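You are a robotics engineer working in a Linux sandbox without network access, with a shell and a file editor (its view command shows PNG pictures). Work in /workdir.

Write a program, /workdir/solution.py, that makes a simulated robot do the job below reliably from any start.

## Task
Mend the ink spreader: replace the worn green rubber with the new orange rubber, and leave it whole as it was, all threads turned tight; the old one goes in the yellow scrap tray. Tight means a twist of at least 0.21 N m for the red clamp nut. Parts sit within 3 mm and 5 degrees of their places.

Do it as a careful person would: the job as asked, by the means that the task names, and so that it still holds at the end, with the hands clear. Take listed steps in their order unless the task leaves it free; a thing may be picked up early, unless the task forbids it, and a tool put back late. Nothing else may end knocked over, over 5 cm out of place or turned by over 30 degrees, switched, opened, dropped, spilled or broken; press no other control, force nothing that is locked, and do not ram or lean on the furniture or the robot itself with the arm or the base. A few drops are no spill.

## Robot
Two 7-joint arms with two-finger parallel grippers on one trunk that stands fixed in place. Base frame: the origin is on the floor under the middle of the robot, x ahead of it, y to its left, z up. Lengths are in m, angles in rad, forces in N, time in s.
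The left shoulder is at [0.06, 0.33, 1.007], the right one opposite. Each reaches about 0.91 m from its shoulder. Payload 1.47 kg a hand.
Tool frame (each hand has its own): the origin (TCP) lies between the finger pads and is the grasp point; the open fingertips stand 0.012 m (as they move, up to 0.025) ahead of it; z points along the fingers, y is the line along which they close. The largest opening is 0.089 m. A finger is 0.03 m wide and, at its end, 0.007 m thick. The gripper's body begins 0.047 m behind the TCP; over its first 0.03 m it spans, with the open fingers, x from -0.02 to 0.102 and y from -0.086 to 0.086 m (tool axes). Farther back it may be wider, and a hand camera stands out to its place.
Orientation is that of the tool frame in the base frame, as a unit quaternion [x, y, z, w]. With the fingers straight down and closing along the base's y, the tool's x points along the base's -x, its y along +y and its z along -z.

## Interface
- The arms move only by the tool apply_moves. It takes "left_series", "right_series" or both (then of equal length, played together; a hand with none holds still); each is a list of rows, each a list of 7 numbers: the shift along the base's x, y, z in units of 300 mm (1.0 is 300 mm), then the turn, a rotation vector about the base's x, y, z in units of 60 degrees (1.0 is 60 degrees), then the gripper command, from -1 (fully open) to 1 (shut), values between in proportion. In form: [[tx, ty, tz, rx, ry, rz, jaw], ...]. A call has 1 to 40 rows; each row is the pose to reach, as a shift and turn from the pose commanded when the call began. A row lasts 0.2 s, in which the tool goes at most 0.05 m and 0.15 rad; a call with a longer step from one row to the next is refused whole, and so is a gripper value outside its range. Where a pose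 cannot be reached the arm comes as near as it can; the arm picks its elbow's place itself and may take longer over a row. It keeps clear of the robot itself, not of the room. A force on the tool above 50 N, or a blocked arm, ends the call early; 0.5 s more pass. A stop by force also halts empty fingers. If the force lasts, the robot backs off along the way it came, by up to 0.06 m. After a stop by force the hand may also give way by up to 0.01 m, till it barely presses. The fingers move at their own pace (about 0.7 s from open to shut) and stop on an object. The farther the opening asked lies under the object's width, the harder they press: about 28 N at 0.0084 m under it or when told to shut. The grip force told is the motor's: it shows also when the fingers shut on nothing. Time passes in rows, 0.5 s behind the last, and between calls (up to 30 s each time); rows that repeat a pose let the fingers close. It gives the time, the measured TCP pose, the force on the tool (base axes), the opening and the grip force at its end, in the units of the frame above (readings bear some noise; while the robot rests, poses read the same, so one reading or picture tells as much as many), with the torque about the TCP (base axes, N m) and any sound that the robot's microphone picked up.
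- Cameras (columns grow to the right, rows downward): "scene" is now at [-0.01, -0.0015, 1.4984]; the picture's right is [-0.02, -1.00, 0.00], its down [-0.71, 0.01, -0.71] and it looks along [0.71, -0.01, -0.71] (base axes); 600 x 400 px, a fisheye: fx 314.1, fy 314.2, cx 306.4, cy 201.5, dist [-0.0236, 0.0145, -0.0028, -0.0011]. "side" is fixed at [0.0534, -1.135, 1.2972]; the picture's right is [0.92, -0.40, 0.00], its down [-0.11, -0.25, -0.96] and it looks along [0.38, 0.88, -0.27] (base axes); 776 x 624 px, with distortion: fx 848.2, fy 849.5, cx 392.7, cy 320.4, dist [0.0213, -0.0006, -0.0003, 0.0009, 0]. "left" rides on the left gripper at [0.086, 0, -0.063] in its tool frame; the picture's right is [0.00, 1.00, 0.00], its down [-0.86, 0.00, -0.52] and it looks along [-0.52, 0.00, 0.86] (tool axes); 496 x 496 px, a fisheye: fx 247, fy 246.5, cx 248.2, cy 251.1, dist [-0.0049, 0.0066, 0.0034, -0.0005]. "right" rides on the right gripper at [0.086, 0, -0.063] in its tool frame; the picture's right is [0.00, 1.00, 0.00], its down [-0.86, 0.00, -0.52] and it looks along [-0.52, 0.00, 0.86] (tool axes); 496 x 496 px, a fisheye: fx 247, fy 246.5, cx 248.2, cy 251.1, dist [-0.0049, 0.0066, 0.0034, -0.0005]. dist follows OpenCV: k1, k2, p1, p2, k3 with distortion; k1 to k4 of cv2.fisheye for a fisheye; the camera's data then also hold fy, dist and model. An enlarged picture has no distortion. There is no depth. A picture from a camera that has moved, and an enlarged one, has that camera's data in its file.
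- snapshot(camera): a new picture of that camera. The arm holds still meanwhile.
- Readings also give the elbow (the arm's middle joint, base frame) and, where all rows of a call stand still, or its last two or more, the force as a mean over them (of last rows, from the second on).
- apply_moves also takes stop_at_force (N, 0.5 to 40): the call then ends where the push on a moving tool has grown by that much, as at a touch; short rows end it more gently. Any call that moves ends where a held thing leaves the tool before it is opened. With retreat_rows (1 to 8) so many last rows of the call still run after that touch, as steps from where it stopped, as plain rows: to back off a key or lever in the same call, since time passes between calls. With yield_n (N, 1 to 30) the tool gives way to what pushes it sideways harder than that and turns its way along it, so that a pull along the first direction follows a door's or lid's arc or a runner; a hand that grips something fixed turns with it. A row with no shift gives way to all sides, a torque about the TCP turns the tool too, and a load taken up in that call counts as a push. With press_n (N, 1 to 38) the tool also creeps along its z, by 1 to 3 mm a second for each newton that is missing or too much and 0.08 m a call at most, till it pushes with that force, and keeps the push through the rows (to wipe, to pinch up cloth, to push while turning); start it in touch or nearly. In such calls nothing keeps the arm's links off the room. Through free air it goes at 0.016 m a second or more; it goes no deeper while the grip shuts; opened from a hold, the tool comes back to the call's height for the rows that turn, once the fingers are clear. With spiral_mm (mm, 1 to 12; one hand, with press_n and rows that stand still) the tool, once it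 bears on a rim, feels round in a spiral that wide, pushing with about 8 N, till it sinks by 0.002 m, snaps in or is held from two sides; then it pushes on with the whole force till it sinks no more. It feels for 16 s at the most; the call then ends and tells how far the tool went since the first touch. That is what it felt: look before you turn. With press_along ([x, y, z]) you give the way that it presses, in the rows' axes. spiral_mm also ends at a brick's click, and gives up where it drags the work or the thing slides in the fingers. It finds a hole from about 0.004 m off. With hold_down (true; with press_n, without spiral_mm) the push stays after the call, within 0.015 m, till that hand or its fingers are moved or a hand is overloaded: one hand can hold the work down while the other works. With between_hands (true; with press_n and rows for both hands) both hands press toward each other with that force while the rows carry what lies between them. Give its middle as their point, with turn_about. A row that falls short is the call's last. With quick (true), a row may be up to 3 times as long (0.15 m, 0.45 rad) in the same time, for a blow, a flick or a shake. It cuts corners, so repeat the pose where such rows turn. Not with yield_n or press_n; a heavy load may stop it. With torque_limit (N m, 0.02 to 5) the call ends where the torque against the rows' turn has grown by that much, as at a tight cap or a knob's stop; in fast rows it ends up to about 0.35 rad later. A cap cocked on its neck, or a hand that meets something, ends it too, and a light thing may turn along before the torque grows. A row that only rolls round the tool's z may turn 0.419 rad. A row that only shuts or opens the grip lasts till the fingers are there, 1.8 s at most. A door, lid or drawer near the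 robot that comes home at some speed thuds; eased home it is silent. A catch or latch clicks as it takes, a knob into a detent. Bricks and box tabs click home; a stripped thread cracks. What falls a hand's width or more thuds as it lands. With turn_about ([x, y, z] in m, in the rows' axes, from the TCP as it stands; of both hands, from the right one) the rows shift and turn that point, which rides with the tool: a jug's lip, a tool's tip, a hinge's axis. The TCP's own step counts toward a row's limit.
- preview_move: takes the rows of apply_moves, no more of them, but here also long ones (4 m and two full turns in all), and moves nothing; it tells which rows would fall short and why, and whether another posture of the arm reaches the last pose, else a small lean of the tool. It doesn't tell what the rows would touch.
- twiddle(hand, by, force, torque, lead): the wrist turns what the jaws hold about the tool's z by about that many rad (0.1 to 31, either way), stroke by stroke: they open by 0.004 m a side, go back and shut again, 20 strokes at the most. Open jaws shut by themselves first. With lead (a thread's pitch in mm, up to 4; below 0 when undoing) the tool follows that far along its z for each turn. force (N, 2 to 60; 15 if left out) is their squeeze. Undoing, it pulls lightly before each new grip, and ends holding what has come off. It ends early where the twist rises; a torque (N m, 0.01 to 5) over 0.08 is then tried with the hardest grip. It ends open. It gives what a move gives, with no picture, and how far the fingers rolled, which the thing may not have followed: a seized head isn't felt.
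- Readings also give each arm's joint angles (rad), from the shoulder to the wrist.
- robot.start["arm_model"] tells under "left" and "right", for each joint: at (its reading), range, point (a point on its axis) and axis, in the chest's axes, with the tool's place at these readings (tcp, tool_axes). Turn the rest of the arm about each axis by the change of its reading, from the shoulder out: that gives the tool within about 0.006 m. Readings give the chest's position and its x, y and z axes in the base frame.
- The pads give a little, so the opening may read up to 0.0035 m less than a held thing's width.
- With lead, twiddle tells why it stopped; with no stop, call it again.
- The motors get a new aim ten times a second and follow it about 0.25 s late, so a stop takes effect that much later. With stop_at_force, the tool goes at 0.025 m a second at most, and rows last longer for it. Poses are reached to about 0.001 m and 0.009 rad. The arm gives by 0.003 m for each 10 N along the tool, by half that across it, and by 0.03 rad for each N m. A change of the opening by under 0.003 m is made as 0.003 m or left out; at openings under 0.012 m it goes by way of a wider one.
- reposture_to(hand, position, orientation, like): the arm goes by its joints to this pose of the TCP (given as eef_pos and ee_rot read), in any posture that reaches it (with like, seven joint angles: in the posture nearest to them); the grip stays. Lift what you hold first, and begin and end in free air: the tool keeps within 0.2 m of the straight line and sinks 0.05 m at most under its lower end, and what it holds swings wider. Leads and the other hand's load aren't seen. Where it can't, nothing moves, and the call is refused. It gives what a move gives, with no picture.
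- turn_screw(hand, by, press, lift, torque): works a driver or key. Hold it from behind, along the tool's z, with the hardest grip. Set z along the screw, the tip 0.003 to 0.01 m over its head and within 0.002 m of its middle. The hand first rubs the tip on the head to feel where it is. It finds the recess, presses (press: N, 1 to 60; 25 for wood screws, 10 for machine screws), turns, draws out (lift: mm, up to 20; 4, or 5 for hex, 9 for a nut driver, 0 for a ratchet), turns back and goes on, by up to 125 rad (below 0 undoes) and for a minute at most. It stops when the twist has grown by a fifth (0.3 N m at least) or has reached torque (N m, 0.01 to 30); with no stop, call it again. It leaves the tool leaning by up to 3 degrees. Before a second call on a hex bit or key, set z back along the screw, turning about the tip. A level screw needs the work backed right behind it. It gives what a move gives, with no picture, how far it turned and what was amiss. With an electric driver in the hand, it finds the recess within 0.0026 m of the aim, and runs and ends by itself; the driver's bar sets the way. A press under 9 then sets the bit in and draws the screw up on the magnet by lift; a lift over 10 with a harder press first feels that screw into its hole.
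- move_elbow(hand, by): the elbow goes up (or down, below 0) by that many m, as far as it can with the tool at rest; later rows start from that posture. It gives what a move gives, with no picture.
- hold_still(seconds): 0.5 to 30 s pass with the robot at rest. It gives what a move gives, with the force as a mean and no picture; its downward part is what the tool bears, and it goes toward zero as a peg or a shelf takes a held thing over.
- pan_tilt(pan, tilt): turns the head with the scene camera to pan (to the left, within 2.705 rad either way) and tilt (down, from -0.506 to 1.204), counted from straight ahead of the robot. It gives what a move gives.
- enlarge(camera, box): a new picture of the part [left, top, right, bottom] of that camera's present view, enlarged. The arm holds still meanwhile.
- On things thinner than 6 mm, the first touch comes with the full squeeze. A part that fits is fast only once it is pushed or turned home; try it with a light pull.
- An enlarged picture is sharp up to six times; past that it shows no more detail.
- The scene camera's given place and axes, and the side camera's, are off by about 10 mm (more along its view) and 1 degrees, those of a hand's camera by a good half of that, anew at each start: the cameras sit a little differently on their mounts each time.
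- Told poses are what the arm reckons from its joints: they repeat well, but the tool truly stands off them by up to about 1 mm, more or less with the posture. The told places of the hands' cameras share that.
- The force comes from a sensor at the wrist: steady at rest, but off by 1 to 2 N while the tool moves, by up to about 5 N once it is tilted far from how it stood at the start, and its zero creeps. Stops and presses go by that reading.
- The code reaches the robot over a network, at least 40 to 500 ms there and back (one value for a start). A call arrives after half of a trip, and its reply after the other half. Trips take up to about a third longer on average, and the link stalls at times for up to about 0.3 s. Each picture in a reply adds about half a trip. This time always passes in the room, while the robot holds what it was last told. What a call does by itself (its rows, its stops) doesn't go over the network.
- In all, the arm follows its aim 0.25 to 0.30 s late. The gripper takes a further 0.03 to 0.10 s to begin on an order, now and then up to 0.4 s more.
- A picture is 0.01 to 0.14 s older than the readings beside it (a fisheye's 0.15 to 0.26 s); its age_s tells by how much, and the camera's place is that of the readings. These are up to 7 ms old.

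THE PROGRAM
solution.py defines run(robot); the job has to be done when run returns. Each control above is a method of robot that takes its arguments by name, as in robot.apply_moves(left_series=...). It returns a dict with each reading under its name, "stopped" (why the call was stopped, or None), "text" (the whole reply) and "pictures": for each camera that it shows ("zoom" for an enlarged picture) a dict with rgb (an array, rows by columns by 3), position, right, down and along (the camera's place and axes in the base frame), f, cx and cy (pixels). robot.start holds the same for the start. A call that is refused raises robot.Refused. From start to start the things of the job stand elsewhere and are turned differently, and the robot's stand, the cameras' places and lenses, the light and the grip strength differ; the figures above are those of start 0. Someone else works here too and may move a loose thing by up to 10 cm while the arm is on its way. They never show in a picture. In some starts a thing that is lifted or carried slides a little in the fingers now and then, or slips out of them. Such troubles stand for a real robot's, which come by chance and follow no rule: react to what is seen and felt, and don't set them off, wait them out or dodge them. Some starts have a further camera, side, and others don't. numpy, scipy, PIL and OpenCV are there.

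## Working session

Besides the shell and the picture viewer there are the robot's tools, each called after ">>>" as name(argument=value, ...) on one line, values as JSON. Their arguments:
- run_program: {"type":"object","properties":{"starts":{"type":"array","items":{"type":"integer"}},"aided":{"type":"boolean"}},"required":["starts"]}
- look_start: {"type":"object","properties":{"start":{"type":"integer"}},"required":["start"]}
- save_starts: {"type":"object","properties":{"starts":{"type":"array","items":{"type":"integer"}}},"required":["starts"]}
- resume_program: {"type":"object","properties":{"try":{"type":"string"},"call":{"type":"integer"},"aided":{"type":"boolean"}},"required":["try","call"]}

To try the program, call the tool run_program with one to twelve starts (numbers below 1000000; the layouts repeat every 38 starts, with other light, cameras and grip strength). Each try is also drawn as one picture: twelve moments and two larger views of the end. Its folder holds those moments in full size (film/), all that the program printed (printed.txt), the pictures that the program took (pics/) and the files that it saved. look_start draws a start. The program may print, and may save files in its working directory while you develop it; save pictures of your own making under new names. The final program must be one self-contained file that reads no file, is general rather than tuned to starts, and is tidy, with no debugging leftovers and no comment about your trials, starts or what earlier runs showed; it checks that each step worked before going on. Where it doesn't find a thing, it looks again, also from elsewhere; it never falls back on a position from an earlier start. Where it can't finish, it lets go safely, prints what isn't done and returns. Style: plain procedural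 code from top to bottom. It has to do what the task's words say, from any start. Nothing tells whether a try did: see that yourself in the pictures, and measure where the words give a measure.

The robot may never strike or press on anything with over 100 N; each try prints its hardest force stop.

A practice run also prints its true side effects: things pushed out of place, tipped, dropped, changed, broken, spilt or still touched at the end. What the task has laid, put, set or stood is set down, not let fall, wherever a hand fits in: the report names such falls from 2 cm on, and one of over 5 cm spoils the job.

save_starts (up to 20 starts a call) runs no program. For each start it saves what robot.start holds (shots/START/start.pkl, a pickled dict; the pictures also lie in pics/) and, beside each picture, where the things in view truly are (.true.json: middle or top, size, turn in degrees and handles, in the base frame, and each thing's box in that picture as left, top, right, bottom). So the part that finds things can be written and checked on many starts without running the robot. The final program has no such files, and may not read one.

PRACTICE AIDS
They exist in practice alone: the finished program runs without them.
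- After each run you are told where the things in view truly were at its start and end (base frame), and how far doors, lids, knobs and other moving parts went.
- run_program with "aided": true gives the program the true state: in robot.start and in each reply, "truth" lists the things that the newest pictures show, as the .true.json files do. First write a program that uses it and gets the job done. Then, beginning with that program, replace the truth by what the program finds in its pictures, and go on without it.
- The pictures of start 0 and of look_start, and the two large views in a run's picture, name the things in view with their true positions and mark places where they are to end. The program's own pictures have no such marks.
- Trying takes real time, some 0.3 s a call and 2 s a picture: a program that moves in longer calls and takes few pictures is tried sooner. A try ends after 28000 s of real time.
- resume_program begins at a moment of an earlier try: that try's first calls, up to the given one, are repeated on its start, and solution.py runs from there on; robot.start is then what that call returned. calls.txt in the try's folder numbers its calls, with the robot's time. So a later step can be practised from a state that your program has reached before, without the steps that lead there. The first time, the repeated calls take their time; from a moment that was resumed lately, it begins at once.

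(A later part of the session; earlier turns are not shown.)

```bash
cd /workdir && cat src/c_strips.py
```

```text
# ---------------------------------------------------------------- bar and rubbers

def see_strip(view, strip, guess, half):
    """A strip's lie, looked for first where it should be and then all round; None if not seen."""
    near = guess[2] + np.radians(np.arange(-8, 9, 2))
    anyhow = np.radians(np.arange(-90, 90 if strip is BAR else 270, 2.5))
    searches = [(guess[3], 0.025, near), (guess[3], half, anyhow)]
    searches += [(BENCH + height + strip['thick'], half, anyhow) for height in (0.0, 0.015, 0.03)]
    best, best_share = None, 0.7
    for z, span, yaws in searches:
        rough, score = find_strip(view, strip, z, guess, span, yaws)
        if score < (0.69 if strip is BAR else 0.55):    # the bench has steel edges of its own
            continue
        lie, shares = fit_any_way(view, strip, rough)
        note('see', strip['name'], score, lie, shares)
        if np.nansum(shares[:4]) > 2.1 and np.nansum(shares[4:]) > 0.5 and np.nanmean(shares) > best_share:
            best, best_share = lie, np.nanmean(shares)
        if best_share > 0.8:
            break
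    return best


def see_on_edge(view, strip, holder):
    """The lie of a strip that has landed on its edge beside the studs; None if there is none."""
    shape = on_edge(strip)
    yaws = holder[2] + np.radians(np.arange(-10, 11, 2))
    rough, score = find_strip(view, shape, strip['seat'] + shape['thick'], holder, 0.04, yaws)
    lie, shares = fit_strip(view, shape, rough)
    note('on edge', score, lie, shares)
    return lie if score > 0.6 and shares[:2].min() > 0.6 else None


def leans_on_studs(view, strip, holder):
    """Whether a rubber stands or leans steeply in front of the studs, and so shows as a narrow band."""
    backs = np.arange(-0.06, 0.012, 0.001)
    grid = spot(holder, np.linspace(-0.04, 0.04, 20)[:, None], backs, HANDLE_TOP)
    band = colour_match(colours(view, grid), strip['colour']).mean(0) > 0.5
    note('band', band.sum(), band[0], band[-1])
    return strip is not BAR and 8 < band.sum() < 40 and not band[0] and not band[-1]


def sweep(hand, holder, start, end, z):
    """Draw the shut fingertips across the holder's middle at a height; start and end count to its back."""
    travel(hand, spot(holder, 0, start, BENCH + 0.095), facing(hand, holder), 0.0)
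    if lift_to(hand, tool_height(hand, z, 0.0), step=0.003, guard=4):
        move(hand, spot(holder, 0, end, hand['pos'][2]), step=0.003, guard=10)
    lift_to(hand, BENCH + 0.095)


def draw_aside(hand, job, point):
    """Press the shut fingertips on a point of a strip and draw it away from the studs. One on edge falls over."""
    away = spot([0, 0, job['holder'][2]], 0, np.sign(back_of(job['holder'], point)))
    travel(hand, point + UP * 0.045, facing(hand, job['holder']), 0.0)
    if not lift_to(hand, tool_height(hand, point[2] - 0.016, 0.0), step=0.003, guard=2.5):
        play(hand, [row(away * 0.002 * k, np.zeros(3), 0.0) for k in range(1, 17)], press_n=4)
        take_present_pose(hand)
    release(hand)


def locate_strip(hand, job, strip):
    """Hover over a strip and measure its lie. One that stands on its edge is first tipped over."""
    name = strip['name']
    for _ in range(5):
        guess = job[name]
        travel(hand, spot(guess, hand['side'] * 0.04, 0, guess[3] + 0.105), facing(hand, guess), 0.065)
        view = look(hand)
        lie = see_strip(view, strip, guess, 0.15)
        if (lie is None or abs(lie[5]) > 0.7) and leans_on_studs(view, strip, job['holder']):
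            sweep(hand, job['holder'], 0.02, -0.042, HANDLE_TOP + 0.005)
        elif lie is not None:
            job[name] = lie
            if gap(lie, guess) < 0.015 and abs(wrap(lie[2] - guess[2])) < 0.15:
                return lie.copy()
        elif (upright := see_on_edge(view, strip, job['holder'])) is not None:
            draw_aside(hand, job, on_strip(upright))
        else:
            job[name] = survey(hand, lambda view: see_strip(view, strip, guess, 0.3), name)
    raise Failed('%s cannot be measured' % name)


def tool_frame(hand):
    return reading(hand, 'eef_pos'), Rotation.from_quat(reading(hand, 'ee_rot'))


def remember_grip(hand, lie):
    """Keep where the holes of the held strip are in the tool's frame."""
    place, turn = tool_frame(hand)
    hand['load']['holes'] = turn.inv().apply(on_strip(lie, np.array([-STUD, STUD])) - place)


def held_lie(hand):
    place, turn = tool_frame(hand)
    right, left = place + turn.apply(hand['load']['holes'])
    return np.r_[pose_between(right, left), (right[2] + left[2]) / 2, (left[2] - right[2]) / (2 * STUD), 0.0]


def tool_pose_for(hand, pose, underside):
    """The tool's position, yaw and pitch that put the held strip level at a pose and a height."""
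    right, left = hand['load']['holes']
    pitch = np.arctan((left - right)[2] / (left - right)[0])
    line = orientation(0.0, pitch).apply(left - right)
    yaw = facing(hand, pose)
    yaw += wrap(pose[2] + np.pi / 2 - np.arctan2(line[1], line[0]) - yaw)
    middle = spot(pose, 0, 0, underside + hand['load']['strip']['thick'])
    return middle - orientation(yaw, pitch).apply((right + left) / 2), yaw, pitch


def grip_shift(hand):
    """How the held strip is seen to lie against what is remembered; None if it is not seen to sit square.

    The shift is: to the left, to the back, the yaw, the height at the grip, and the two slopes.
    """
    strip, lie = hand['load']['strip'], held_lie(hand)
    squash = (strip['back'] - strip['front'] - reading(hand, 'width')) / 2
    squeezed = dict(strip, front=strip['front'] + squash, back=strip['back'] - squash)
    seen, shares = fit_strip(look(hand), squeezed, lie, 0.01)
    shift = seen - lie
    shift[:2] = Rotation.from_euler('z', -lie[2]).apply([*shift[:2], 0])[1::-1]
    shift[3] += shift[4] * hand['load']['left']
    note('grip', shift * 1000, shares)
    return shift if shares[:2].min() > 0.3 and np.nansum(shares[2:]) > 0.7 else None


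def check_grip(hand):
    """Look at the held strip and take in how it has slid. Lengthwise and in height only clear slides count."""
    shift, load = grip_shift(hand), hand['load']
    if shift is None:
        raise Failed('%s does not sit square in the fingers' % load['name'])
    shift -= load['bias']
    shift *= abs(shift) > [0.002, 0.0, 0.0, 0.002, 0.012, 0.0]
    shift[3] -= shift[4] * load['left']
    lie = held_lie(hand)
    remember_grip(hand, np.r_[spot(lie, *shift[:2])[:2], lie[2:] + shift[2:]])


def make_room(hand, job, point):
    """Push the holder back from the strip with that middle if it lies close in front. Else draw the strip aside."""
    if gap(point, job['holder']) < 0.1 and -0.06 < back_of(job['holder'], point) < -0.02:
        sweep(hand, job['holder'], 0.0, 0.028, PLATE_TOP + 0.005)
        locate_holder(hand, job)
    else:
        draw_aside(hand, job, point)


def grip_strip(hand, job, strip):
    """Find a strip and grip it at the first place where the fingers get round it. Returns its lie."""
    name, width = strip['name'], strip['back'] - strip['front']
    middle = strip['front'] + width / 2
    for left in hand['side'] * np.array([GRIP, *SPARE_GRIPS]):
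        lie = locate_strip(hand, job, strip)
        lower_edge = abs(np.sin(lie[5])) * (width / 2 - 0.008)
        tips = on_strip(lie, left, middle) + UP * (0.0012 - strip['thick'] - lower_edge)
        if abs(left) != GRIP and beyond_reach(hand, tips, width) > 0:
            continue
        need_in_reach(hand, tips, width, name)
        try:
            take_hold(hand, tips, facing(hand, lie), width, name)
        except Failed:
            note('blocked', name, left)
            release(hand)
            continue
        take_as_load(hand, name, width, strip=strip, left=left)
        remember_grip(hand, lie)
        return lie
    make_room(hand, job, on_strip(locate_strip(hand, job, strip), 0, middle))
    raise Failed('the fingers did not get round %s' % name)


def work_down(hand):
    """Press the gripped strip lightly down the studs and let go, swaying it so that it cannot hang on them."""
    sway = [spot([0, 0, hand['yaw']], 0.002 * np.sin(phase), 0.0012 * np.sin(phase / 3))
            for phase in np.arange(1, 37) * np.pi / 3]
    hand['load'] = None
    play(hand, [row(shift, np.zeros(3), 0.0) for shift in sway], press_n=3)
    take_present_pose(hand)
    release(hand)


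def take_strip(hand, job, strip, rest_pose, floor):
    """Grip a strip and lift it to carrying height. After a trouble it is laid at rest_pose, on that floor."""
    lie = grip_strip(hand, job, strip)
    load, start = hand['load'], hand['pos'][2]
    first_shift, most = grip_shift(hand), np.array([0.0013, 0.0, 0.0, 0.001, 0.006, 0.0])
    load['bias'] = 0.0 if first_shift is None else np.clip(first_shift, -most, most)
    corners = on_strip(lie, np.array([-HALF_LENGTH, HALF_LENGTH]), np.array([[strip['front']], [strip['back']]]))
    for height in (0.007, max(CARRY - corners[..., 2].min() + strip['thick'], 0.01)):
        lift_to(hand, start + height, step=0.004)
        if pull(hand) > 3.2:
            work_down(hand)
            raise Failed('%s jams on the studs' % strip['name'])
    load['rest'] = tool_pose_for(hand, rest_pose, floor)
    if abs(lie[5]) > ASKEW:
        raise Failed('%s lay askew' % strip['name'])
    check_grip(hand)
    carry_strip(hand, lie)


def carry_strip(hand, pose):
    """Carry the held strip to above a pose, look how it then sits in the fingers, and hold it level."""
    pos, yaw, pitch = tool_pose_for(hand, pose, CARRY)
    if gap(pos, hand['pos']) > 0.02:
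        move(hand, pitch=pitch + np.copysign(NOSE_UP, hand['load']['left'] * hand['side']))
        arrive(hand, pos, yaw, hand['pitch'], step=0.03)
        check_grip(hand)
    arrive(hand, *tool_pose_for(hand, pose, CARRY), step=0.03)


def move_strip(hand, job, strip, pose, floor):
    """Take a strip off the holder, carry it to a pose and set it down on the surface at that height."""
    take_strip(hand, job, strip, pose, floor)
    carry_strip(hand, pose)
    above = lower_to_touch(hand, tool_pose_for(hand, pose, floor)[0][2])
    job[strip['name']] = held_lie(hand)
    release(hand)
    if abs(above) > 0.004:
        raise Failed('%s came to rest on something else' % strip['name'])


def see_stud(hand, view, guess):
    """A stud's tip, from an enlarged picture of where it should be."""
    corner = np.round(project(view, at_height(guess, STUD_TOP - 0.002))) - 45
    corner = np.clip(corner, 0, np.array(view['rgb'].shape[1::-1]) - 90)
    tip, score = stud_tip(look(hand, [int(v) for v in (*corner, *(corner + 90))]), guess, 0.005)
    note('stud', (tip - at_height(guess, STUD_TOP)) * 1000, score)
    if score < 0.33:
        raise Failed('a stud is not to be seen')
    return tip


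def locate_studs(hand, holder):
    """With a strip in the hand, go alongside the holder and measure both studs. Returns its pose."""
    side, strip = hand['side'], hand['load']['strip']
    aside = 0.05 if gap(spot(holder, 0, 0.05), hand['shoulder']) < reach_limit(CARRY + 0.03) else -0.05
    tips = {}
    for end, along in ((side, GRIP), (-side, GRIP - 0.05)):
        beside = spot(holder, side * along - hand['load']['left'], aside - (strip['front'] + strip['back']) / 2)
        carry_strip(hand, [*beside[:2], holder[2]])
        tips[end] = see_stud(hand, look(hand), spot(holder, end * STUD))
    note('studs apart', gap(tips[1], tips[-1]))
    if abs(gap(tips[1], tips[-1]) - 2 * STUD) > 0.0015:
        raise Failed('the studs cannot be measured')
    return pose_between(tips[-1], tips[1])


def slips_over_studs(hand):
    """From just above the studs, lower the held strip a little way: whether both holes take them."""
    free_force, free_torque = rest(hand)
    for depth, most in ((0.004, 4.5), (0.002, 3.0), (0.002, 1.8)):
        lift_to(hand, hand['pos'][2] - depth, step=0.002)
        force, torque = rest(hand)
        note('push', force - free_force, np.linalg.norm(torque - free_torque))
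        if force - free_force > most or np.linalg.norm(torque - free_torque) > 0.25:
            return False
    return True


def lay_on_studs(hand, job):
    """Put the held strip over the studs and down on what lies uppermost on the holder."""
    name = hand['load']['name']
    for left, back in AIMS:
        job['holder'] = locate_studs(hand, job['holder'])
        aim = [*spot(job['holder'], left, back)[:2], job['holder'][2]]
        carry_strip(hand, aim)
        check_grip(hand)
        settle(hand, *tool_pose_for(hand, aim, STUD_TOP + 0.002))
        if slips_over_studs(hand):
            job[name] = held_lie(hand)
            work_down(hand)
            return
        lift_to(hand, tool_pose_for(hand, aim, CARRY)[0][2], step=0.004)
    raise Failed('%s does not go over the studs' % name)


def is_seated(hand, job, strip):
    """Whether a strip lies flat in its place on the holder. One that hangs on the studs is worked down."""
    holder, z = job['holder'], strip['seat'] + strip['thick']
    for last in (False, False, True):
        travel(hand, spot(holder, hand['side'] * 0.04, 0, z + 0.105), facing(hand, holder), 0.065)
        view = look(hand)
        rough, score = find_strip(view, strip, z, holder, 0.02, holder[2] + np.radians(np.arange(-4, 5, 2)))
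        lie, shares = fit_any_way(view, strip, rough)
        note('laid', (lie - level(holder, z)) * 1000, score, shares)
        if score < 0.55 or gap(lie, holder) > 0.012 or abs(lie[2] - holder[2]) > 0.06:
            return False
        if shares[[0, 2, 3]].min() > 0.4 and abs(lie[3] - z) < 0.0025 and abs(lie[4:]).max() < 0.02:
            return True
        if not last:
            grip = spot(holder, hand['side'] * GRIP, (strip['front'] + strip['back']) / 2, strip['seat'] + 0.004)
            take_hold(hand, grip, facing(hand, holder), strip['back'] - strip['front'], strip['name'])
            move(hand, pitch=-0.03)
            work_down(hand)
    return False


def on_handle(job):
    """The pose and the floor's height for the clamp bar while it waits on the handle."""
    return np.r_[spot(job['holder'], 0, PARK_BACK)[:2], job['holder'][2]], HANDLE_TOP


def take_bar_off(hand, job):
    """Lift the clamp bar off the studs and lay it on the handle."""
    job.setdefault(BAR['name'], level(locate_holder(hand, job), BAR_TOP))
    job['top'] = OLD
    move_strip(hand, job, BAR, *on_handle(job))


def locate_tray(hand, job):
    """Hover over the scrap tray and measure its pose."""
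    for _ in range(5):
        guess = job['tray'] if 'tray' in job else survey(hand, see_tray, 'the scrap tray')
        travel(hand, spot(guess, hand['side'] * 0.04, 0, BENCH + 0.19), facing(hand, guess), 0.065)
        tray = see_tray(look(hand))
        job['tray'] = survey(hand, see_tray, 'the scrap tray') if tray is None else tray
        if tray is not None and gap(tray, guess) < 0.03:
            return tray
    raise Failed('the scrap tray cannot be measured')


def lies_in_tray(hand, job):
    """Look whether the worn rubber lies on the tray's floor, all of it inside the rim."""
    lie, tray = locate_strip(hand, job, OLD), locate_tray(hand, job)
    corners = spot(lie, np.array([-HALF_LENGTH, HALF_LENGTH]), np.array([[OLD['front']], [OLD['back']]]))
    within = Rotation.from_euler('z', -tray[2]).apply(corners.reshape(4, 3) - at_height(tray, 0))
    note('in tray', abs(within).max(0), lie)
    return (abs(within) < [0.065, 0.14, 1]).all() and lie[3] < TRAY_RIM - 0.005


def scrap_old_rubber(hand, job):
    """Lift the worn rubber off the studs and lay it in the tray."""
    job.setdefault(OLD['name'], level(job['holder'], RUBBER_TOP))
    tray = locate_tray(hand, job)
    if gap(job[OLD['name']], tray) > 0.1 or not lies_in_tray(hand, job):
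        yaw = tray[2] + np.pi * round((job[OLD['name']][2] - tray[2]) / np.pi)
        move_strip(hand, job, OLD, [*spot([*tray[:2], yaw], 0, 0.009)[:2], yaw], TRAY_FLOOR)
        if not lies_in_tray(hand, job):
            raise Failed('the worn rubber does not lie in the tray')
    job['top'] = PLATE


def put_strip_on(hand, job, strip):
    """Fetch the new rubber or the bar and lay it over the studs."""
    name = strip['name']
    if name not in job:
        stand_by(hand['other'])
        job[name] = survey(hand, see_stock, name)
        job['stock'] = (job[name][:3].copy(), STOCK_TOP - RUBBER_THICK)
    if gap(job[name], job['holder']) > 0.04:
        locate_holder(hand, job)
    if gap(job[name], job['holder']) > 0.012 or not is_seated(hand, job, strip):
        take_strip(hand, job, strip, *(job['stock'] if strip is NEW else on_handle(job)))
        lay_on_studs(hand, job)
        if not is_seated(hand, job, strip):
            raise Failed('%s does not lie in its place' % name)
    job['top'] = strip
```

```bash
cd /workdir && cat src/b_prep.py src/e_main.py src/fuzz.py
```

```text
# ---------------------------------------------------------------- taking hold and letting go

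def beyond_reach(hand, point, width):
    """How much too far off a point is for the fingertips to come down on it."""
    return gap(point, hand['shoulder']) - reach_limit(tool_height(hand, point[2], width) + 0.03) - 0.002


def need_in_reach(hand, point, width, what):
    """A thing too far off to be gripped is drawn nearer by the leaning fingers, and must then be found anew."""
    beyond = beyond_reach(hand, point, width)
    if beyond > 0:
        outward = [*point[:2], np.arctan2(*(point - hand['shoulder'])[1::-1])]
        travel(hand, at_height(point, BENCH + 0.095), outward[2] + hand['side'] * np.pi, 0.014)
        move(hand, pitch=0.55, pause=2)
        if move(hand, spot(outward, 0, 0.7 * width + 0.018, BENCH + 0.08), step=0.01, guard=5):
            lift_to(hand, point[2] + 0.031, step=0.005, guard=4)
            move(hand, spot(outward, 0, width / 2 - beyond - 0.014, hand['pos'][2]), step=0.005, guard=8)
        raise Failed('%s lay out of reach' % what)


def take_hold(hand, point, yaw, width, what):
    """Come down round a thing of that width and shut the fingers, their tips ending at a point."""
    need_in_reach(hand, point, width, what)
    low = tool_height(hand, point[2], width)
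    travel(hand, at_height(point, low + 0.03), yaw, width + 0.014)
    hand['unloaded'] = rest(hand)[0]
    for _ in range(2):
        if hand['pos'][2] > low + 0.002:
            lift_to(hand, low, step=0.005, guard=4)
    if hand['pos'][2] > low + 0.002 or reading(hand, 'wrist_force')[2] > hand['unloaded'] + 2.5:
        raise Failed('something is in the way of the fingers at %s' % what)
    set_jaws(hand, 0.0)
    if not holds(hand, width):
        raise Failed('%s was not gripped' % what)


def take_as_load(hand, name, width, **more):
    """The load's "rest" is the tool's position, yaw and pitch for laying it down after a trouble."""
    taken = (hand['pos'], hand['yaw'], 0.0)
    hand['load'] = dict(more, name=name, width=width, taken=taken, rest=taken)


def pull(hand):
    """How hard what the hand holds pulls it down."""
    return hand['unloaded'] - rest(hand)[0]


def lower_to_touch(hand, expected):
    """Lower the load until it rests on something. Returns how far above the expected TCP height."""
    for _ in range(4):
        start = hand['pos'][2]
        lift_to(hand, tool_height(hand, BENCH - 0.002, hand['load']['width']), step=0.003, guard=3.5)
        if abs(hand['pos'][2] - expected) < 0.002 or hand['pos'][2] > start - 0.002:
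            break
    note('touch', hand['pos'][2] - expected)
    return hand['pos'][2] - expected


def release(hand):
    """Open the fingers a little and rise."""
    hand['load'] = None
    set_jaws(hand, min(float(reading(hand, 'width')) + 0.016, FULL_OPEN))
    move(hand, in_reach(hand, at_height(hand['pos'], max(hand['pos'][2], BENCH + 0.09))))


def let_go(hand, job):
    """After a trouble: lay down what the hand still carries, note where it is left, and rise."""
    take_present_pose(hand)
    load = hand['load']
    try:
        if load and holds(hand, load['width']):
            pos, yaw, pitch = load['rest']
            if gap(hand['pos'], pos) > 0.002:
                lift_to(hand, max(hand['pos'][2], tool_height(hand, CARRY + 0.003, load['width'])), step=0.004)
                move(hand, at_height(pos, hand['pos'][2]), yaw, pitch, step=0.03, pause=2)
            lower_to_touch(hand, pos[2])
    except Failed:
        take_present_pose(hand)
    if load:
        job[load['name']][:2] += (hand['pos'] - load['taken'][0])[:2]
    if hand['pos'][2] < BENCH + 0.088 or load:
        release(hand)


# ---------------------------------------------------------------- getting ready

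def survey(hand, find, what):
    """Look over the hand's side of the bench from one place after another until find sees its thing."""
    side = hand['side']
    for x, y, z, yaw in ((0.54, 0.18, 0.25, 0.15), (0.60, 0.10, 0.22, 0.5), (0.46, 0.28, 0.30, 0.15),
                         (0.62, 0.26, 0.22, 1.2), (0.52, 0.02, 0.28, 0.6), (0.56, 0.20, 0.25, 3.1)):
        travel(hand, np.array([x, y * side, BENCH + z]), yaw * side, FULL_OPEN)
        found = find(look(hand))
        if found is not None:
            return found
    raise Failed('%s is not to be seen' % what)


def see_spreader(view):
    return find_whole_spreader(view, [0.58, 0.0], 0.32)


def see_tray(view):
    pose, score = find_patch(view, 'yellow', (0.28, 0.13), TRAY_RIM - 0.005, [0.58, -0.28], 0.36)
    note('tray', pose, score)
    return pose if score > 0.42 else None


def see_stock(view):
    lie, score = find_strip(view, NEW, STOCK_TOP, [0.58, 0.28, 0.0], 0.22, np.radians(np.arange(-90, 90, 2.5)))
    note('stock', lie, score)
    return lie if score > 0.4 else None


def see_holder(view, strip, centre, half):
    """The holder's pose, from its handle and the strip that lies uppermost on it; None if not seen."""
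    yaws = np.radians(np.arange(-90, 90, 2.0))
    rough, score = find_strip(view, strip, strip['seat'] + strip['thick'], centre, half, yaws, handle=True)
    lie, shares = fit_strip(view, strip, rough)
    note('holder', rough[:3], score, lie[:3], shares)
    if score < 0.55:
        return None
    return lie[:3] if np.nansum(shares[:4]) > 2.1 else rough[:3]


def locate_holder(hand, job):
    """Send the other hand aside, hover over the holder and measure its pose afresh.

    While something lies across it and hides it, the pose last measured stands.
    """
    stand_by(hand['other'])
    for _ in range(4):
        guess = job['holder']
        travel(hand, spot(guess, hand['side'] * 0.04, 0, BENCH + 0.125), facing(hand, guess), 0.065)
        seen = see_holder(look(hand), job['top'], guess, 0.13)
        if seen is None:
            try:
                job['holder'] = survey(hand, lambda view: see_holder(view, job['top'], guess, 0.2), 'the holder')
            except Failed:
                break
        else:
            job['holder'] = seen
            if gap(seen, guess) < 0.015 and abs(seen[2] - guess[2]) < 0.15:
                break
    return job['holder']


def find_spreader(hand, job):
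    stand_by(hand['other'])
    job['holder'] = survey(hand, see_spreader, 'the spreader')


def calibrate(hand, job):
    """Work out how the hand's camera sits from views of the two nuts, and its colour cast from the handle."""
    stand_by(hand['other'])
    side, spreader, sightings = hand['side'], job['holder'], []
    for yaw, z in ((3.0, 0.15), (1.0, 0.15), (1.3, 0.085), (3.0, 0.085), (4.7, 0.085), (4.9, 0.15)):
        travel(hand, spot(spreader, 0.05 * side, -0.005, BENCH + z), yaw * side, FULL_OPEN)
        view = look(hand)
        for nut in find_nuts(view, NUT_TOP, spreader, 0.12):
            for end in (-1, 1):
                if gap(nut, spot(spreader, end * STUD)) < 0.035:
                    sightings.append((view['told'], end, project(view, nut)))

    def misfit(guess):
        errors = [guess[:7] / ([0.02] * 3 + [0.035] * 3 + [0.01])]
        for told, end, pixel in sightings:
            view, nut = mounted(told, guess[:7]), spot(guess[7:], end * STUD, 0, NUT_TOP)
            errors.append((project(view, nut) - pixel) / view['f'] * np.linalg.norm(nut - view['place']) * 1000)
        return np.concatenate(errors)

    fit = least_squares(misfit, np.r_[np.zeros(7), spreader], x_scale=0.001, loss='soft_l1', f_scale=0.3)
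    note('calib', len(sightings), fit.x * 1000, np.abs(fit.fun[7:]).max(initial=0), np.std(fit.fun[7:]))
    if len(sightings) < 7 or np.percentile(abs(fit.fun[7:]), 85) > 0.7:
        find_spreader(hand, job)
        raise Failed('the views of the %s camera do not agree' % hand['name'])
    hand['mount'], job['holder'] = fit.x[:7], fit.x[7:]
    views = [mounted(told, hand['mount']) for told, _, _ in sightings]
    wood = np.median([handle_colours(view, job['holder']) for view in views], (0, 1, 2))
    hand['gains'] = np.clip(WOOD * wood[1] / wood, 0.8, 1.25)
    note('gains', hand['gains'])


def feel_height(hand, job):
    """Touch the clamp bar with the shut fingers, to know this arm's height error."""
    holder = locate_holder(hand, job)
    travel(hand, spot(holder, hand['side'] * 0.032, 0, BAR_TOP + 0.045), facing(hand, holder), 0.0)
    expected = tool_height(hand, BAR_TOP, 0.0)
    touched = not lift_to(hand, expected - 0.006, step=0.003, guard=2.5)
    rise = reading(hand, 'eef_pos')[2] - expected
    note('rise', rise)
    if not touched or abs(rise) > 0.004:
        raise Failed('the clamp bar is not felt at its height')
    hand['rise'] += rise
    lift_to(hand, BENCH + 0.095)


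def nearer_hand(hands, pose):
    return min(hands, key=lambda hand: gap(spot(pose, hand['side'] * 0.06), hand['shoulder']))


def overreach(hands, pose):
    """How far beyond the hands' easy reach the work lies with the holder at a pose."""
    return max(gap(spot(pose, hand['side'] * GRIP, PARK_BACK), hand['shoulder']) for hand in hands) - 0.684


def slide_spreader(hand, job, goal):
    """Take the assembled spreader by its end and slide it over the bench to a pose."""
    holder = locate_holder(hand, job)
    grip, width = (hand['side'] * 0.099, (OLD['front'] + OLD['back']) / 2), OLD['back'] - OLD['front']
    take_hold(hand, spot(holder, *grip, BENCH + 0.004), facing(hand, holder), width, 'the spreader')
    if move(hand, spot(goal, *grip, hand['pos'][2]), facing(hand, goal), step=0.005, guard=12):
        job['holder'] = goal
    release(hand)
    if gap(locate_holder(hand, job), goal) > 0.01:
        raise Failed('the spreader did not slide to its place')


def draw_near(hand, job):
    """Slide the spreader towards the robot if one of the hands could not work at it where it lies."""
    hands, goal = (hand, hand['other']), locate_holder(hand, job).copy()
    job.setdefault('home', goal.copy())
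    if overreach(hands, goal) > 0 or abs(goal[2]) > 0.75:
        goal[2] = 0.0
        while overreach(hands, goal) > -0.004 and goal[0] > 0.45:
            goal[0] -= 0.002
        slide_spreader(hand, job, goal)


# ---------------------------------------------------------------- the job

def slide_back(hand, job):
    holder = locate_holder(hand, job)
    if gap(holder, job['home']) > 0.012 or abs(holder[2] - job['home'][2]) > 0.12:
        slide_spreader(hand, job, job['home'])


def check_whole(hand, job):
    """See that both nuts sit on the bar, with the new rubber showing in front of it."""
    holder = locate_holder(hand, job)
    view = look(hand)
    by_nuts = find_whole_spreader(view, holder, 0.12)
    lip = spot(holder, np.linspace(-0.08, 0.08, 40)[:, None], np.linspace(-0.029, -0.02, 5), RUBBER_TOP)
    note('whole', by_nuts, holder, colour_match(colours(view, lip), 'orange').mean())
    if by_nuts is None or gap(by_nuts, holder) > 0.004 or colour_match(colours(view, lip), 'orange').mean() < 0.5:
        raise Failed('the spreader does not look whole')


def attempt(step, hand, job, *more):
    """Do a step; after a trouble let go, look again and start it anew. Returns whether it got done."""
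    for again in range(10):
        try:
            if again:
                stand_by(hand)
            step(hand, job, *more)
            return True
        except (Failed, hand['robot'].Refused) as trouble:
            print('Trouble: %s.' % trouble)
            let_go(hand, job)
            let_go(hand['other'], job)
    return False


def run(robot):
    left, right = new_hand(robot, 'left'), new_hand(robot, 'right')
    left['other'], right['other'] = right, left
    job = {'top': BAR}
    if not any(attempt(find_spreader, hand, job) for hand in (right, left)):
        print('Nothing is done: the spreader was not found.')
        return
    near = nearer_hand((left, right), job['holder'])
    steps = [('calibrate the first camera', calibrate, near),
             ('bring the spreader within reach', draw_near, near),
             ('feel its height with the first hand', feel_height, near),
             ('calibrate the second camera', calibrate, near['other']),
             ('feel its height with the second hand', feel_height, near['other']),
             ('loosen the nuts', loosen_nuts, left),
             ('take the left nut off', take_nut_off, left),
             ('take the right nut off', take_nut_off, right),
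             ('take the clamp bar off', take_bar_off, right),
             ('put the worn rubber in the scrap tray', scrap_old_rubber, right),
             ('put the new rubber on', put_strip_on, left, NEW),
             ('put the clamp bar on', put_strip_on, left, BAR),
             ('put the left nut on', put_nut_on, left),
             ('put the right nut on', put_nut_on, right),
             ('tighten the nuts', tighten_nuts, left),
             ('slide the spreader back', slide_back, near),
             ('see that the spreader is whole', check_whole, near)]
    for done, (what, step, hand, *more) in enumerate(steps):
        note('STEP', what, _N[0], save_state(done, left, right, job))
        if not attempt(step, hand, job, *more):
            print('Not done: %s.' % '; '.join(later[0] for later in steps[done:]))
            break
    else:
        print('The spreader is mended.')
    for hand in (left, right):
        attempt(lambda hand, job: stand_by(hand), hand, job)

# ---- practice only: let things fall early in a carry
_play = play
_F = {}
def play(hand, rows, **options):
    if 'rng' not in _F:
        _F['rng'] = np.random.default_rng(int(abs(sum(hand['robot'].start['left_eef_pos'])) * 1e4) + FUZZ_SEED); _F['seen'] = set()
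    rng = _F['rng']; way = np.linalg.norm(rows[-1][:3]) * 0.3; load = hand['load']
    if load and 'fuzz' not in load:
        key = (load['name'], hand['name'], _F.get('phase'))
        load['fuzz'] = rng.uniform(*FUZZ_D) if key not in _F['seen'] and rng.random() < FUZZ_W.get(load['name'], 0) else 9
        _F['seen'].add(key)
    if load and hand['width'] == 0 and not options.get('stop_at_force'):
        if way > load['fuzz']:
            share = load['fuzz'] / way; load['fuzz'] = 9
            end = np.array(rows[-1][:6]) * share; n = max(2, len(rows))
            first = [[*map(float, end * k / n), 1.0] for k in range(1, n + 1)]
            opened = [*map(float, end), 1 - 2 * (hand['load']['width'] + 0.008) / FULL_OPEN]
            note('FUZZ drop', hand['load']['name'], share)
            return _play(hand, first + [opened] * 3 + [[*map(float, end), 1.0]])
        load['fuzz'] -= way
    return _play(hand, rows, **options)
_put_nut_on = put_nut_on
class _End(Exception): pass
def put_nut_on(hand, job):
    if FUZZ_STOP: raise _End()
    _F['phase'] = 1
    _put_nut_on(hand, job)
_attempt = attempt
def attempt(*a):
    try: return _attempt(*a)
    except _End: return False
_put_strip_on = put_strip_on
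def put_strip_on(hand, job, strip):
    if FUZZ_STOP == 'scrap': raise _End()
    _put_strip_on(hand, job, strip)
_look2 = look
def look(hand, box=None):
    if _N[0] > FUZZ_CAP: raise _End()
    return _look2(hand, box)
```

```bash
cd /workdir && ls runs | tail -30; cat lg.sh; cat build.py; cat src/dev_head.py
```

```text
033_start827
033_start828
033_start829
033_start830
033_start831
033_start832
034_start1000
034_start1001
034_start1002
034_start1003
034_start1004
034_start1005
034_start1006
034_start1007
034_start1008
034_start1009
034_start1010
034_start1011
035_start819
035_start822
035_start825
035_start828
035_start831
035_start832
035_start840
035_start841
035_start842
035_start843
035_start844
035_start845
#!/bin/bash
# lg.sh run from to : compact log
awk -v a=$2 -v b=$3 '/^[0-9]/{n=$1} n>=a && n<=b' runs/$1/log.txt | sed 's/apply //; s/look<look<//; s/ g=[0-9.]*//; s/: the force on the tool changed.*//' | cut -c1-${4:-190}
#!/usr/bin/env python3
"""build.py dev [run stateNo [extra.py]] | final"""
import os,sys,re,base64,subprocess
parts=[open(f'/workdir/src/{f}.py').read() for f in 'a_base a_edges b_prep c_strips d_nuts e_main'.split()]
if sys.argv[1]=='final':
    s=''.join(parts)
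    s=''.join(l for l in s.splitlines(True) if not l.lstrip().startswith('note('))
else:
    s=parts[0]+open('/workdir/src/dev_head.py').read()+''.join(parts[1:])
    if len(sys.argv)>2:
        blob=base64.b64encode(open(f'/workdir/runs/{sys.argv[2]}/state{int(sys.argv[3]):02d}.pkl','rb').read()).decode()
        s=s.replace("    if not any(attempt(find_spreader, hand, job) for hand in (right, left)):","    start_at = restore(left, right, job)\n    if False:")
        s=s.replace("        note('STEP'","        if done < start_at: continue\n        if done == start_at and 'extra' in globals() and extra(left, right, job): return\n        note('STEP'")
        s+=f'''
def restore(left, right, job):
    import base64
    k, l, r, j = _pickle.loads(base64.b64decode({blob!r}))
    left.update(l); right.update(r); job.update(j)
    top = job['top'][0] if isinstance(job['top'], tuple) else job['top']
    job['top'] = {{x['name']: x for x in (PLATE, BAR, OLD, NEW)}}[top['name']]
    for x in (BAR, OLD, NEW):
        if x['name'] in job: job[x['name']] = np.r_[job[x['name']][:5], 0.0]
    for h in (left, right): h.setdefault('gains', np.ones(3))
    return k
'''
        if len(sys.argv)>4: s+=open(sys.argv[4]).read()
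    if os.environ.get('FUZZ'): s+='\n'+os.environ['FUZZ']+'\n'+open('/workdir/src/fuzz.py').read()
    s+='\n\nrun = _wrap_run(run)\n'
open('/workdir/solution.py','w').write(s)
subprocess.run('cd /workdir; python3 -m py_compile solution.py && python3 undefined.py solution.py; wc -l solution.py',shell=True)
# ---- development wrapper
import time as _time, pickle as _pickle, builtins as _b, traceback as _tb
_LOG = open('log.txt', 'w'); _VIEWS = []; _N = [0]; _LAST = {}
def note(*a):
    _LOG.write('## ' + ' '.join(np.array2string(x, precision=4, suppress_small=True) if isinstance(x, np.ndarray) else (f'{x:.4f}' if isinstance(x, float) else str(x)) for x in a) + '\n'); _LOG.flush()
def print(*a):
    _b.print(*a); note('PRINT', *a)
_NAMES = {'spreader holder':'holder','new orange rubber':'new','clamp bar':'bar','red clamp nut':'nut','worn green rubber':'old','yellow scrap tray':'tray','rubber stock board':'board'}
class _Proxy:
    def __init__(s, r): s._r = r; s.start = r.start; s.Refused = r.Refused; s.truth = r.start.get('truth'); s.clock = 0
    def __getattr__(s, name):
        def call(**kw):
            import sys
            who = []; f = sys._getframe(1)
            while f and len(who) < 7:
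                who.append(f.f_code.co_name); f = f.f_back
            who = '<'.join([w for w in who if w not in ('play','move','run','_run','lift_to','<module>','_run_code','attempt','_run_module_as_main')][:3])
            r = getattr(s._r, name)(**kw); _N[0] += 1
            hs = [h for h in ('left','right') if h+'_series' in kw or kw.get('hand') == h] or ([_LAST['h']] if name == 'hold_still' and 'h' in _LAST else [])
            line = f"{_N[0]} {name[:5]} {who}"
            s.clock = r.get('clock', s.clock)
            for h in hs:
                if h+'_eef_pos' not in r: continue
                _LAST['h'] = h
                m = Rotation.from_quat(r[h+'_ee_rot']).as_matrix()
                line += f" {h[0]} t={r['clock']} p={r[h+'_eef_pos']} yaw={np.degrees(np.arctan2(-m[1,0],-m[0,0])):.1f} pit={np.degrees(m[2,0]):.1f} F={r[h+'_wrist_force']} T={r[h+'_torque']} w={r[h+'_width']} g={r[h+'_grasp_force']} q={np.round(r[h+'_joint angles'],1).tolist()}"
            ex = [l[:200] for l in r['text'].split('\n') if not l.startswith(('clock','left_','right_','chest','head','left joints','right joints','taken')) and 'has an f' not in l]
            if ex: line += ' !! ' + ' | '.join(ex)
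            if r.get('pictures'): line += f' pic{len(_VIEWS)}'
            _LOG.write(line + '\n')
            if r.get('truth') and r.get('pictures'):
                s.truth = r['truth']
                t = [f"{_NAMES[t['name']]} {t['centre']} {t['yaw']:.0f}/{t['tilt']}" for t in r['truth'] if t['name'] in _NAMES]
                new = [x for x in t if x not in _LAST.setdefault('t', set())]; _LAST['t'] |= set(t)
                if new: _LOG.write('      truth: ' + '; '.join(new) + '\n')
            _LOG.flush()
            if r.get('pictures'): _VIEWS.append({'who': who, 'call': _N[0], 'truth': r.get('truth')})
            return r
        return call
_look = look
def look(hand, box=None):
    v = _look(hand, box)
    _VIEWS[-1].update({k: x for k, x in v.items() if k not in ('rgb', 'told')}, hand=hand['name'])
    return v
def _wrap_run(fn):
    def _run(robot):
        t0 = _time.time()
        try: fn(_Proxy(robot))
        except Exception: note(_tb.format_exc()); raise
        finally:
            _pickle.dump(_VIEWS, open('views.pkl', 'wb')); note('real', _time.time() - t0)
    return _run

def save_state(k, left, right, job):
    strip = lambda h: {a: b for a, b in h.items() if a not in ('robot', 'other')}
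    _pickle.dump((k, strip(left), strip(right), job), open('state%02d.pkl' % k, 'wb')); return left['robot'].clock
```

```bash
cd /workdir && grep -n "FUZZ drop\|PRINT" runs/035_start825/log.txt | head -20; grep -n -A45 "FUZZ drop" runs/035_start825/log.txt | sed 's/ q=\[.*\]//; s/ g=[0-9.]*//' | cut -c1-230 | head -90
```

```text
247:## PRINT Trouble: the clamp bar slipped from the fingers.
306:## FUZZ drop the worn rubber 0.0094
308:## PRINT Trouble: the worn rubber slipped from the fingers.
336:## PRINT Trouble: the worn rubber jams on the studs.
364:## PRINT Trouble: the worn rubber jams on the studs.
408:## PRINT Trouble: the worn rubber jams on the studs.
475:## PRINT Trouble: the worn rubber jams on the studs.
504:## PRINT Trouble: the worn rubber jams on the studs.
532:## PRINT Trouble: the worn rubber jams on the studs.
605:## PRINT Trouble: the worn rubber jams on the studs.
647:## PRINT Trouble: the worn rubber jams on the studs.
675:## PRINT Trouble: the worn rubber jams on the studs.
678:## PRINT Not done: put the worn rubber in the scrap tray; put the new rubber on; put the clamp bar on; put the left nut on; put the right nut on; tighten the nuts; slide the spreader back; see that the spreader is whole.
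306:## FUZZ drop the worn rubber 0.0094
307-240 apply arrive<carry_strip<move_strip r t=424.5 p=[0.6182, -0.0643, 0.9191] yaw=-88.0 pit=3.7 F=[0.2, 0.5, -0.7] T=[-0.05, 0.03, -0.01] w=0.0
308-## PRINT Trouble: the worn rubber slipped from the fingers.
309-241 apply set_jaws<release<let_go r t=425.9 p=[0.6183, -0.0642, 0.919] yaw=-88.0 pit=3.2 F=[0.1, 0.4, -0.7] T=[-0.05, 0.03, 0.0] w=0.016
310-242 apply release<let_go r t=426.9 p=[0.6179, -0.0638, 0.9397] yaw=-88.0 pit=3.4 F=[0.2, 0.4, -1.1] T=[-0.04, 0.06, 0.0] w=0.016
311-243 apply travel<stand_by r t=427.8 p=[0.6182, -0.0638, 0.9449] yaw=-88.0 pit=3.5 F=[0.3, 0.4, -0.7] T=[-0.06, 0.06, -0.01] w=0.016
312-244 apply arrive<travel<stand_by r t=430.7 p=[0.4398, -0.3699, 1.0301] yaw=179.8 pit=-0.2 F=[0.2, 0.4, -0.6] T=[-0.06, 0.04, -0.01] w=0.016
313-245 apply arrive<travel<locate_tray r t=433.1 p=[0.6662, -0.3256, 1.0399] yaw=-90.0 pit=-0.1 F=[0.2, 0.5, -0.8] T=[-0.08, 0.04, -0.01] w=0.0651
314-246 snaps look<look<look pic42
315-      truth: old [0.616, 0.005, 0.879] -88/13
316-## tray [ 0.666 -0.286 -0.   ] 0.8322
317-247 apply arrive<travel<locate_strip r t=436.4 p=[0.6263, -0.0354, 0.9721] yaw=-88.1 pit=-0.2 F=[0.1, 0.5, -0.7] T=[-0.08, 0.03, -0.01] w=0.0651
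318-248 snaps look<look<look pic43
319-## see the worn rubber 0.6207 [0.6251 0.0062 0.0511 0.8674 0.1313 0.1705] [0.3472 0.6111 1.     0.1111 0.5417 0.3333]
320-## see the worn rubber 0.6215 [0.625  0.0063 0.0511 0.8678 0.1267 0.1747] [0.3472 0.5556 0.8889 0.1667 0.5417 0.3333]
321-## see the worn rubber 0.5732 [ 0.6292 -0.0185  0.0195  0.8448 -0.1574  0.202 ] [0.4306 0.9722 0.3056 1.     0.375  0.375 ]
322-## see the worn rubber 0.6554 [0.6236 0.0051 0.0366 0.884  0.002  0.2073] [0.8472 0.9167 1.     0.4444 0.5417 0.4583]
323-## see the worn rubber 0.6516 [0.6236 0.0051 0.0367 0.8839 0.0014 0.205 ] [0.8472 0.9167 1.     0.4167 0.5    0.375 ]
324-249 apply arrive<travel<take_hold r t=454.1 p=[0.6177, -0.0633, 0.924] yaw=-88.1 pit=-0.1 F=[0.1, 0.7, -0.5] T=[-0.1, 0.03, -0.01] w=0.0619
325-250 hold_ rest<take_hold<grip_strip r t=455.3 p=[0.6178, -0.0633, 0.924] yaw=-88.1 pit=-0.1 F=[0.1, 0.8, -0.5] T=[-0.12, 0.02, 0.0] w=0.0619
326-251 apply take_hold<grip_strip<take_strip r t=457.4 p=[0.6175, -0.0632, 0.8937] yaw=-88.1 pit=-0.1 F=[0.1, 0.7, -0.5] T=[-0.11, 0.02, -0.01] w=0.0619
327-252 apply set_jaws<take_hold<grip_strip r t=459.1 p=[0.6175, -0.063, 0.894] yaw=-88.1 pit=-0.1 F=[0.3, 0.7, -0.3] T=[-0.09, 0.06, 0.0] w=0.0473
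328-253 snaps look<look<look pic44
329-      truth: holder [0.661, 0.006, 0.868] -89/0; old [0.616, 0.005, 0.879] -89/12
330-## grip [-4.3081  1.5286 -4.5386 -3.0809 -1.5593  0.0401] [0.5417 0.5417    nan 0.3333    nan 0.25  ]
331-254 apply take_strip<move_strip<scrap_old_rubber r t=460.5 p=[0.617, -0.0633, 0.898] yaw=-88.1 pit=-0.8 F=[0.2, 0.7, -5.6] T=[-0.45, 0.23, -0.01] w=0.0473
332-255 hold_ rest<pull<take_strip r t=461.7 p=[0.6172, -0.0631, 0.8988] yaw=-88.1 pit=-0.6 F=[0.0, 0.8, -5.8] T=[-0.48, 0.21, -0.01] w=0.0473
333-256 apply work_down<take_strip<move_strip r t=469.6 p=[0.617, -0.062, 0.8941] yaw=-88.2 pit=0.0 F=[0.3, 1.2, 2.8] T=[-0.1, 0.07, -0.12] w=0.0473
334-257 apply set_jaws<release<work_down r t=471.1 p=[0.6177, -0.063, 0.8922] yaw=-88.2 pit=0.0 F=[0.0, 0.8, -0.7] T=[-0.12, 0.0, 0.0] w=0.0632
335-258 apply release<work_down<take_strip r t=472.2 p=[0.6171, -0.0627, 0.9371] yaw=-88.2 pit=0.0 F=[0.2, 0.7, -1.1] T=[-0.11, 0.05, 0.0] w=0.0632
336-## PRINT Trouble: the worn rubber jams on the studs.
337-259 apply set_jaws<release<let_go r t=473.2 p=[0.617, -0.0632, 0.9377] yaw=-88.2 pit=-0.1 F=[0.2, 0.8, -0.8] T=[-0.11, 0.04, -0.01] w=0.0792
338-260 apply release<let_go r t=474.1 p=[0.6169, -0.0632, 0.9403] yaw=-88.2 pit=-0.1 F=[-0.1, 0.6, -0.7] T=[-0.08, -0.01, 0.0] w=0.0792
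339-261 apply travel<stand_by r t=475.0 p=[0.6171, -0.0634, 0.9457] yaw=-88.2 pit=-0.1 F=[0.0, 0.6, -1.0] T=[-0.11, 0.01, -0.02] w=0.0792
340-262 apply arrive<travel<stand_by r t=478.0 p=[0.4404, -0.3706, 1.0307] yaw=-179.8 pit=-0.2 F=[0.2, 0.6, -0.6] T=[-0.1, 0.04, -0.01] w=0.0792
341-263 apply arrive<travel<locate_tray r t=480.4 p=[0.6665, -0.3264, 1.0406] yaw=-89.7 pit=-0.0 F=[0.0, 0.7, -0.3] T=[-0.1, -0.01, -0.01] w=0.0651
342-264 snaps look<look<look pic45
343-      truth: holder [0.66, 0.007, 0.868] -89/0; bar [0.684, 0.007, 0.876] -88/0; old [0.615, 0.006, 0.879] -89/13
344-## tray [ 0.666 -0.286 -0.   ] 0.8260
345-265 apply arrive<travel<locate_strip r t=483.7 p=[0.6253, -0.0354, 0.9893] yaw=-87.9 pit=-0.3 F=[0.1, 0.7, -0.7] T=[-0.1, 0.03, -0.01] w=0.0651
346-266 snaps look<look<look pic46
347-## see the worn rubber 0.7092 [0.6228 0.0059 0.0276 0.8842 0.0059 0.2102] [0.8333 0.7917 1.     0.5556 0.5417 0.5   ]
348-## see the worn rubber 0.6975 [0.6228 0.0059 0.0278 0.8841 0.0061 0.2046] [0.8194 0.7917 1.     0.4722 0.5417 0.5417]
349-## see the worn rubber 0.5714 [ 0.6296 -0.0156  0.0031  0.8319 -0.2556  0.1813] [0.4167 0.9583 0.3611 0.1944 0.2917 0.3333]
350-## see the worn rubber 0.6546 [0.6228 0.0059 0.0276 0.8843 0.0062 0.208 ] [0.8056 0.7778 1.     0.6667 0.5417 0.5417]
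351-## see the worn rubber 0.6444 [0.6227 0.0059 0.0276 0.8843 0.0058 0.2105] [0.8056 0.7639 1.     0.5556 0.5417 0.5   ]
```

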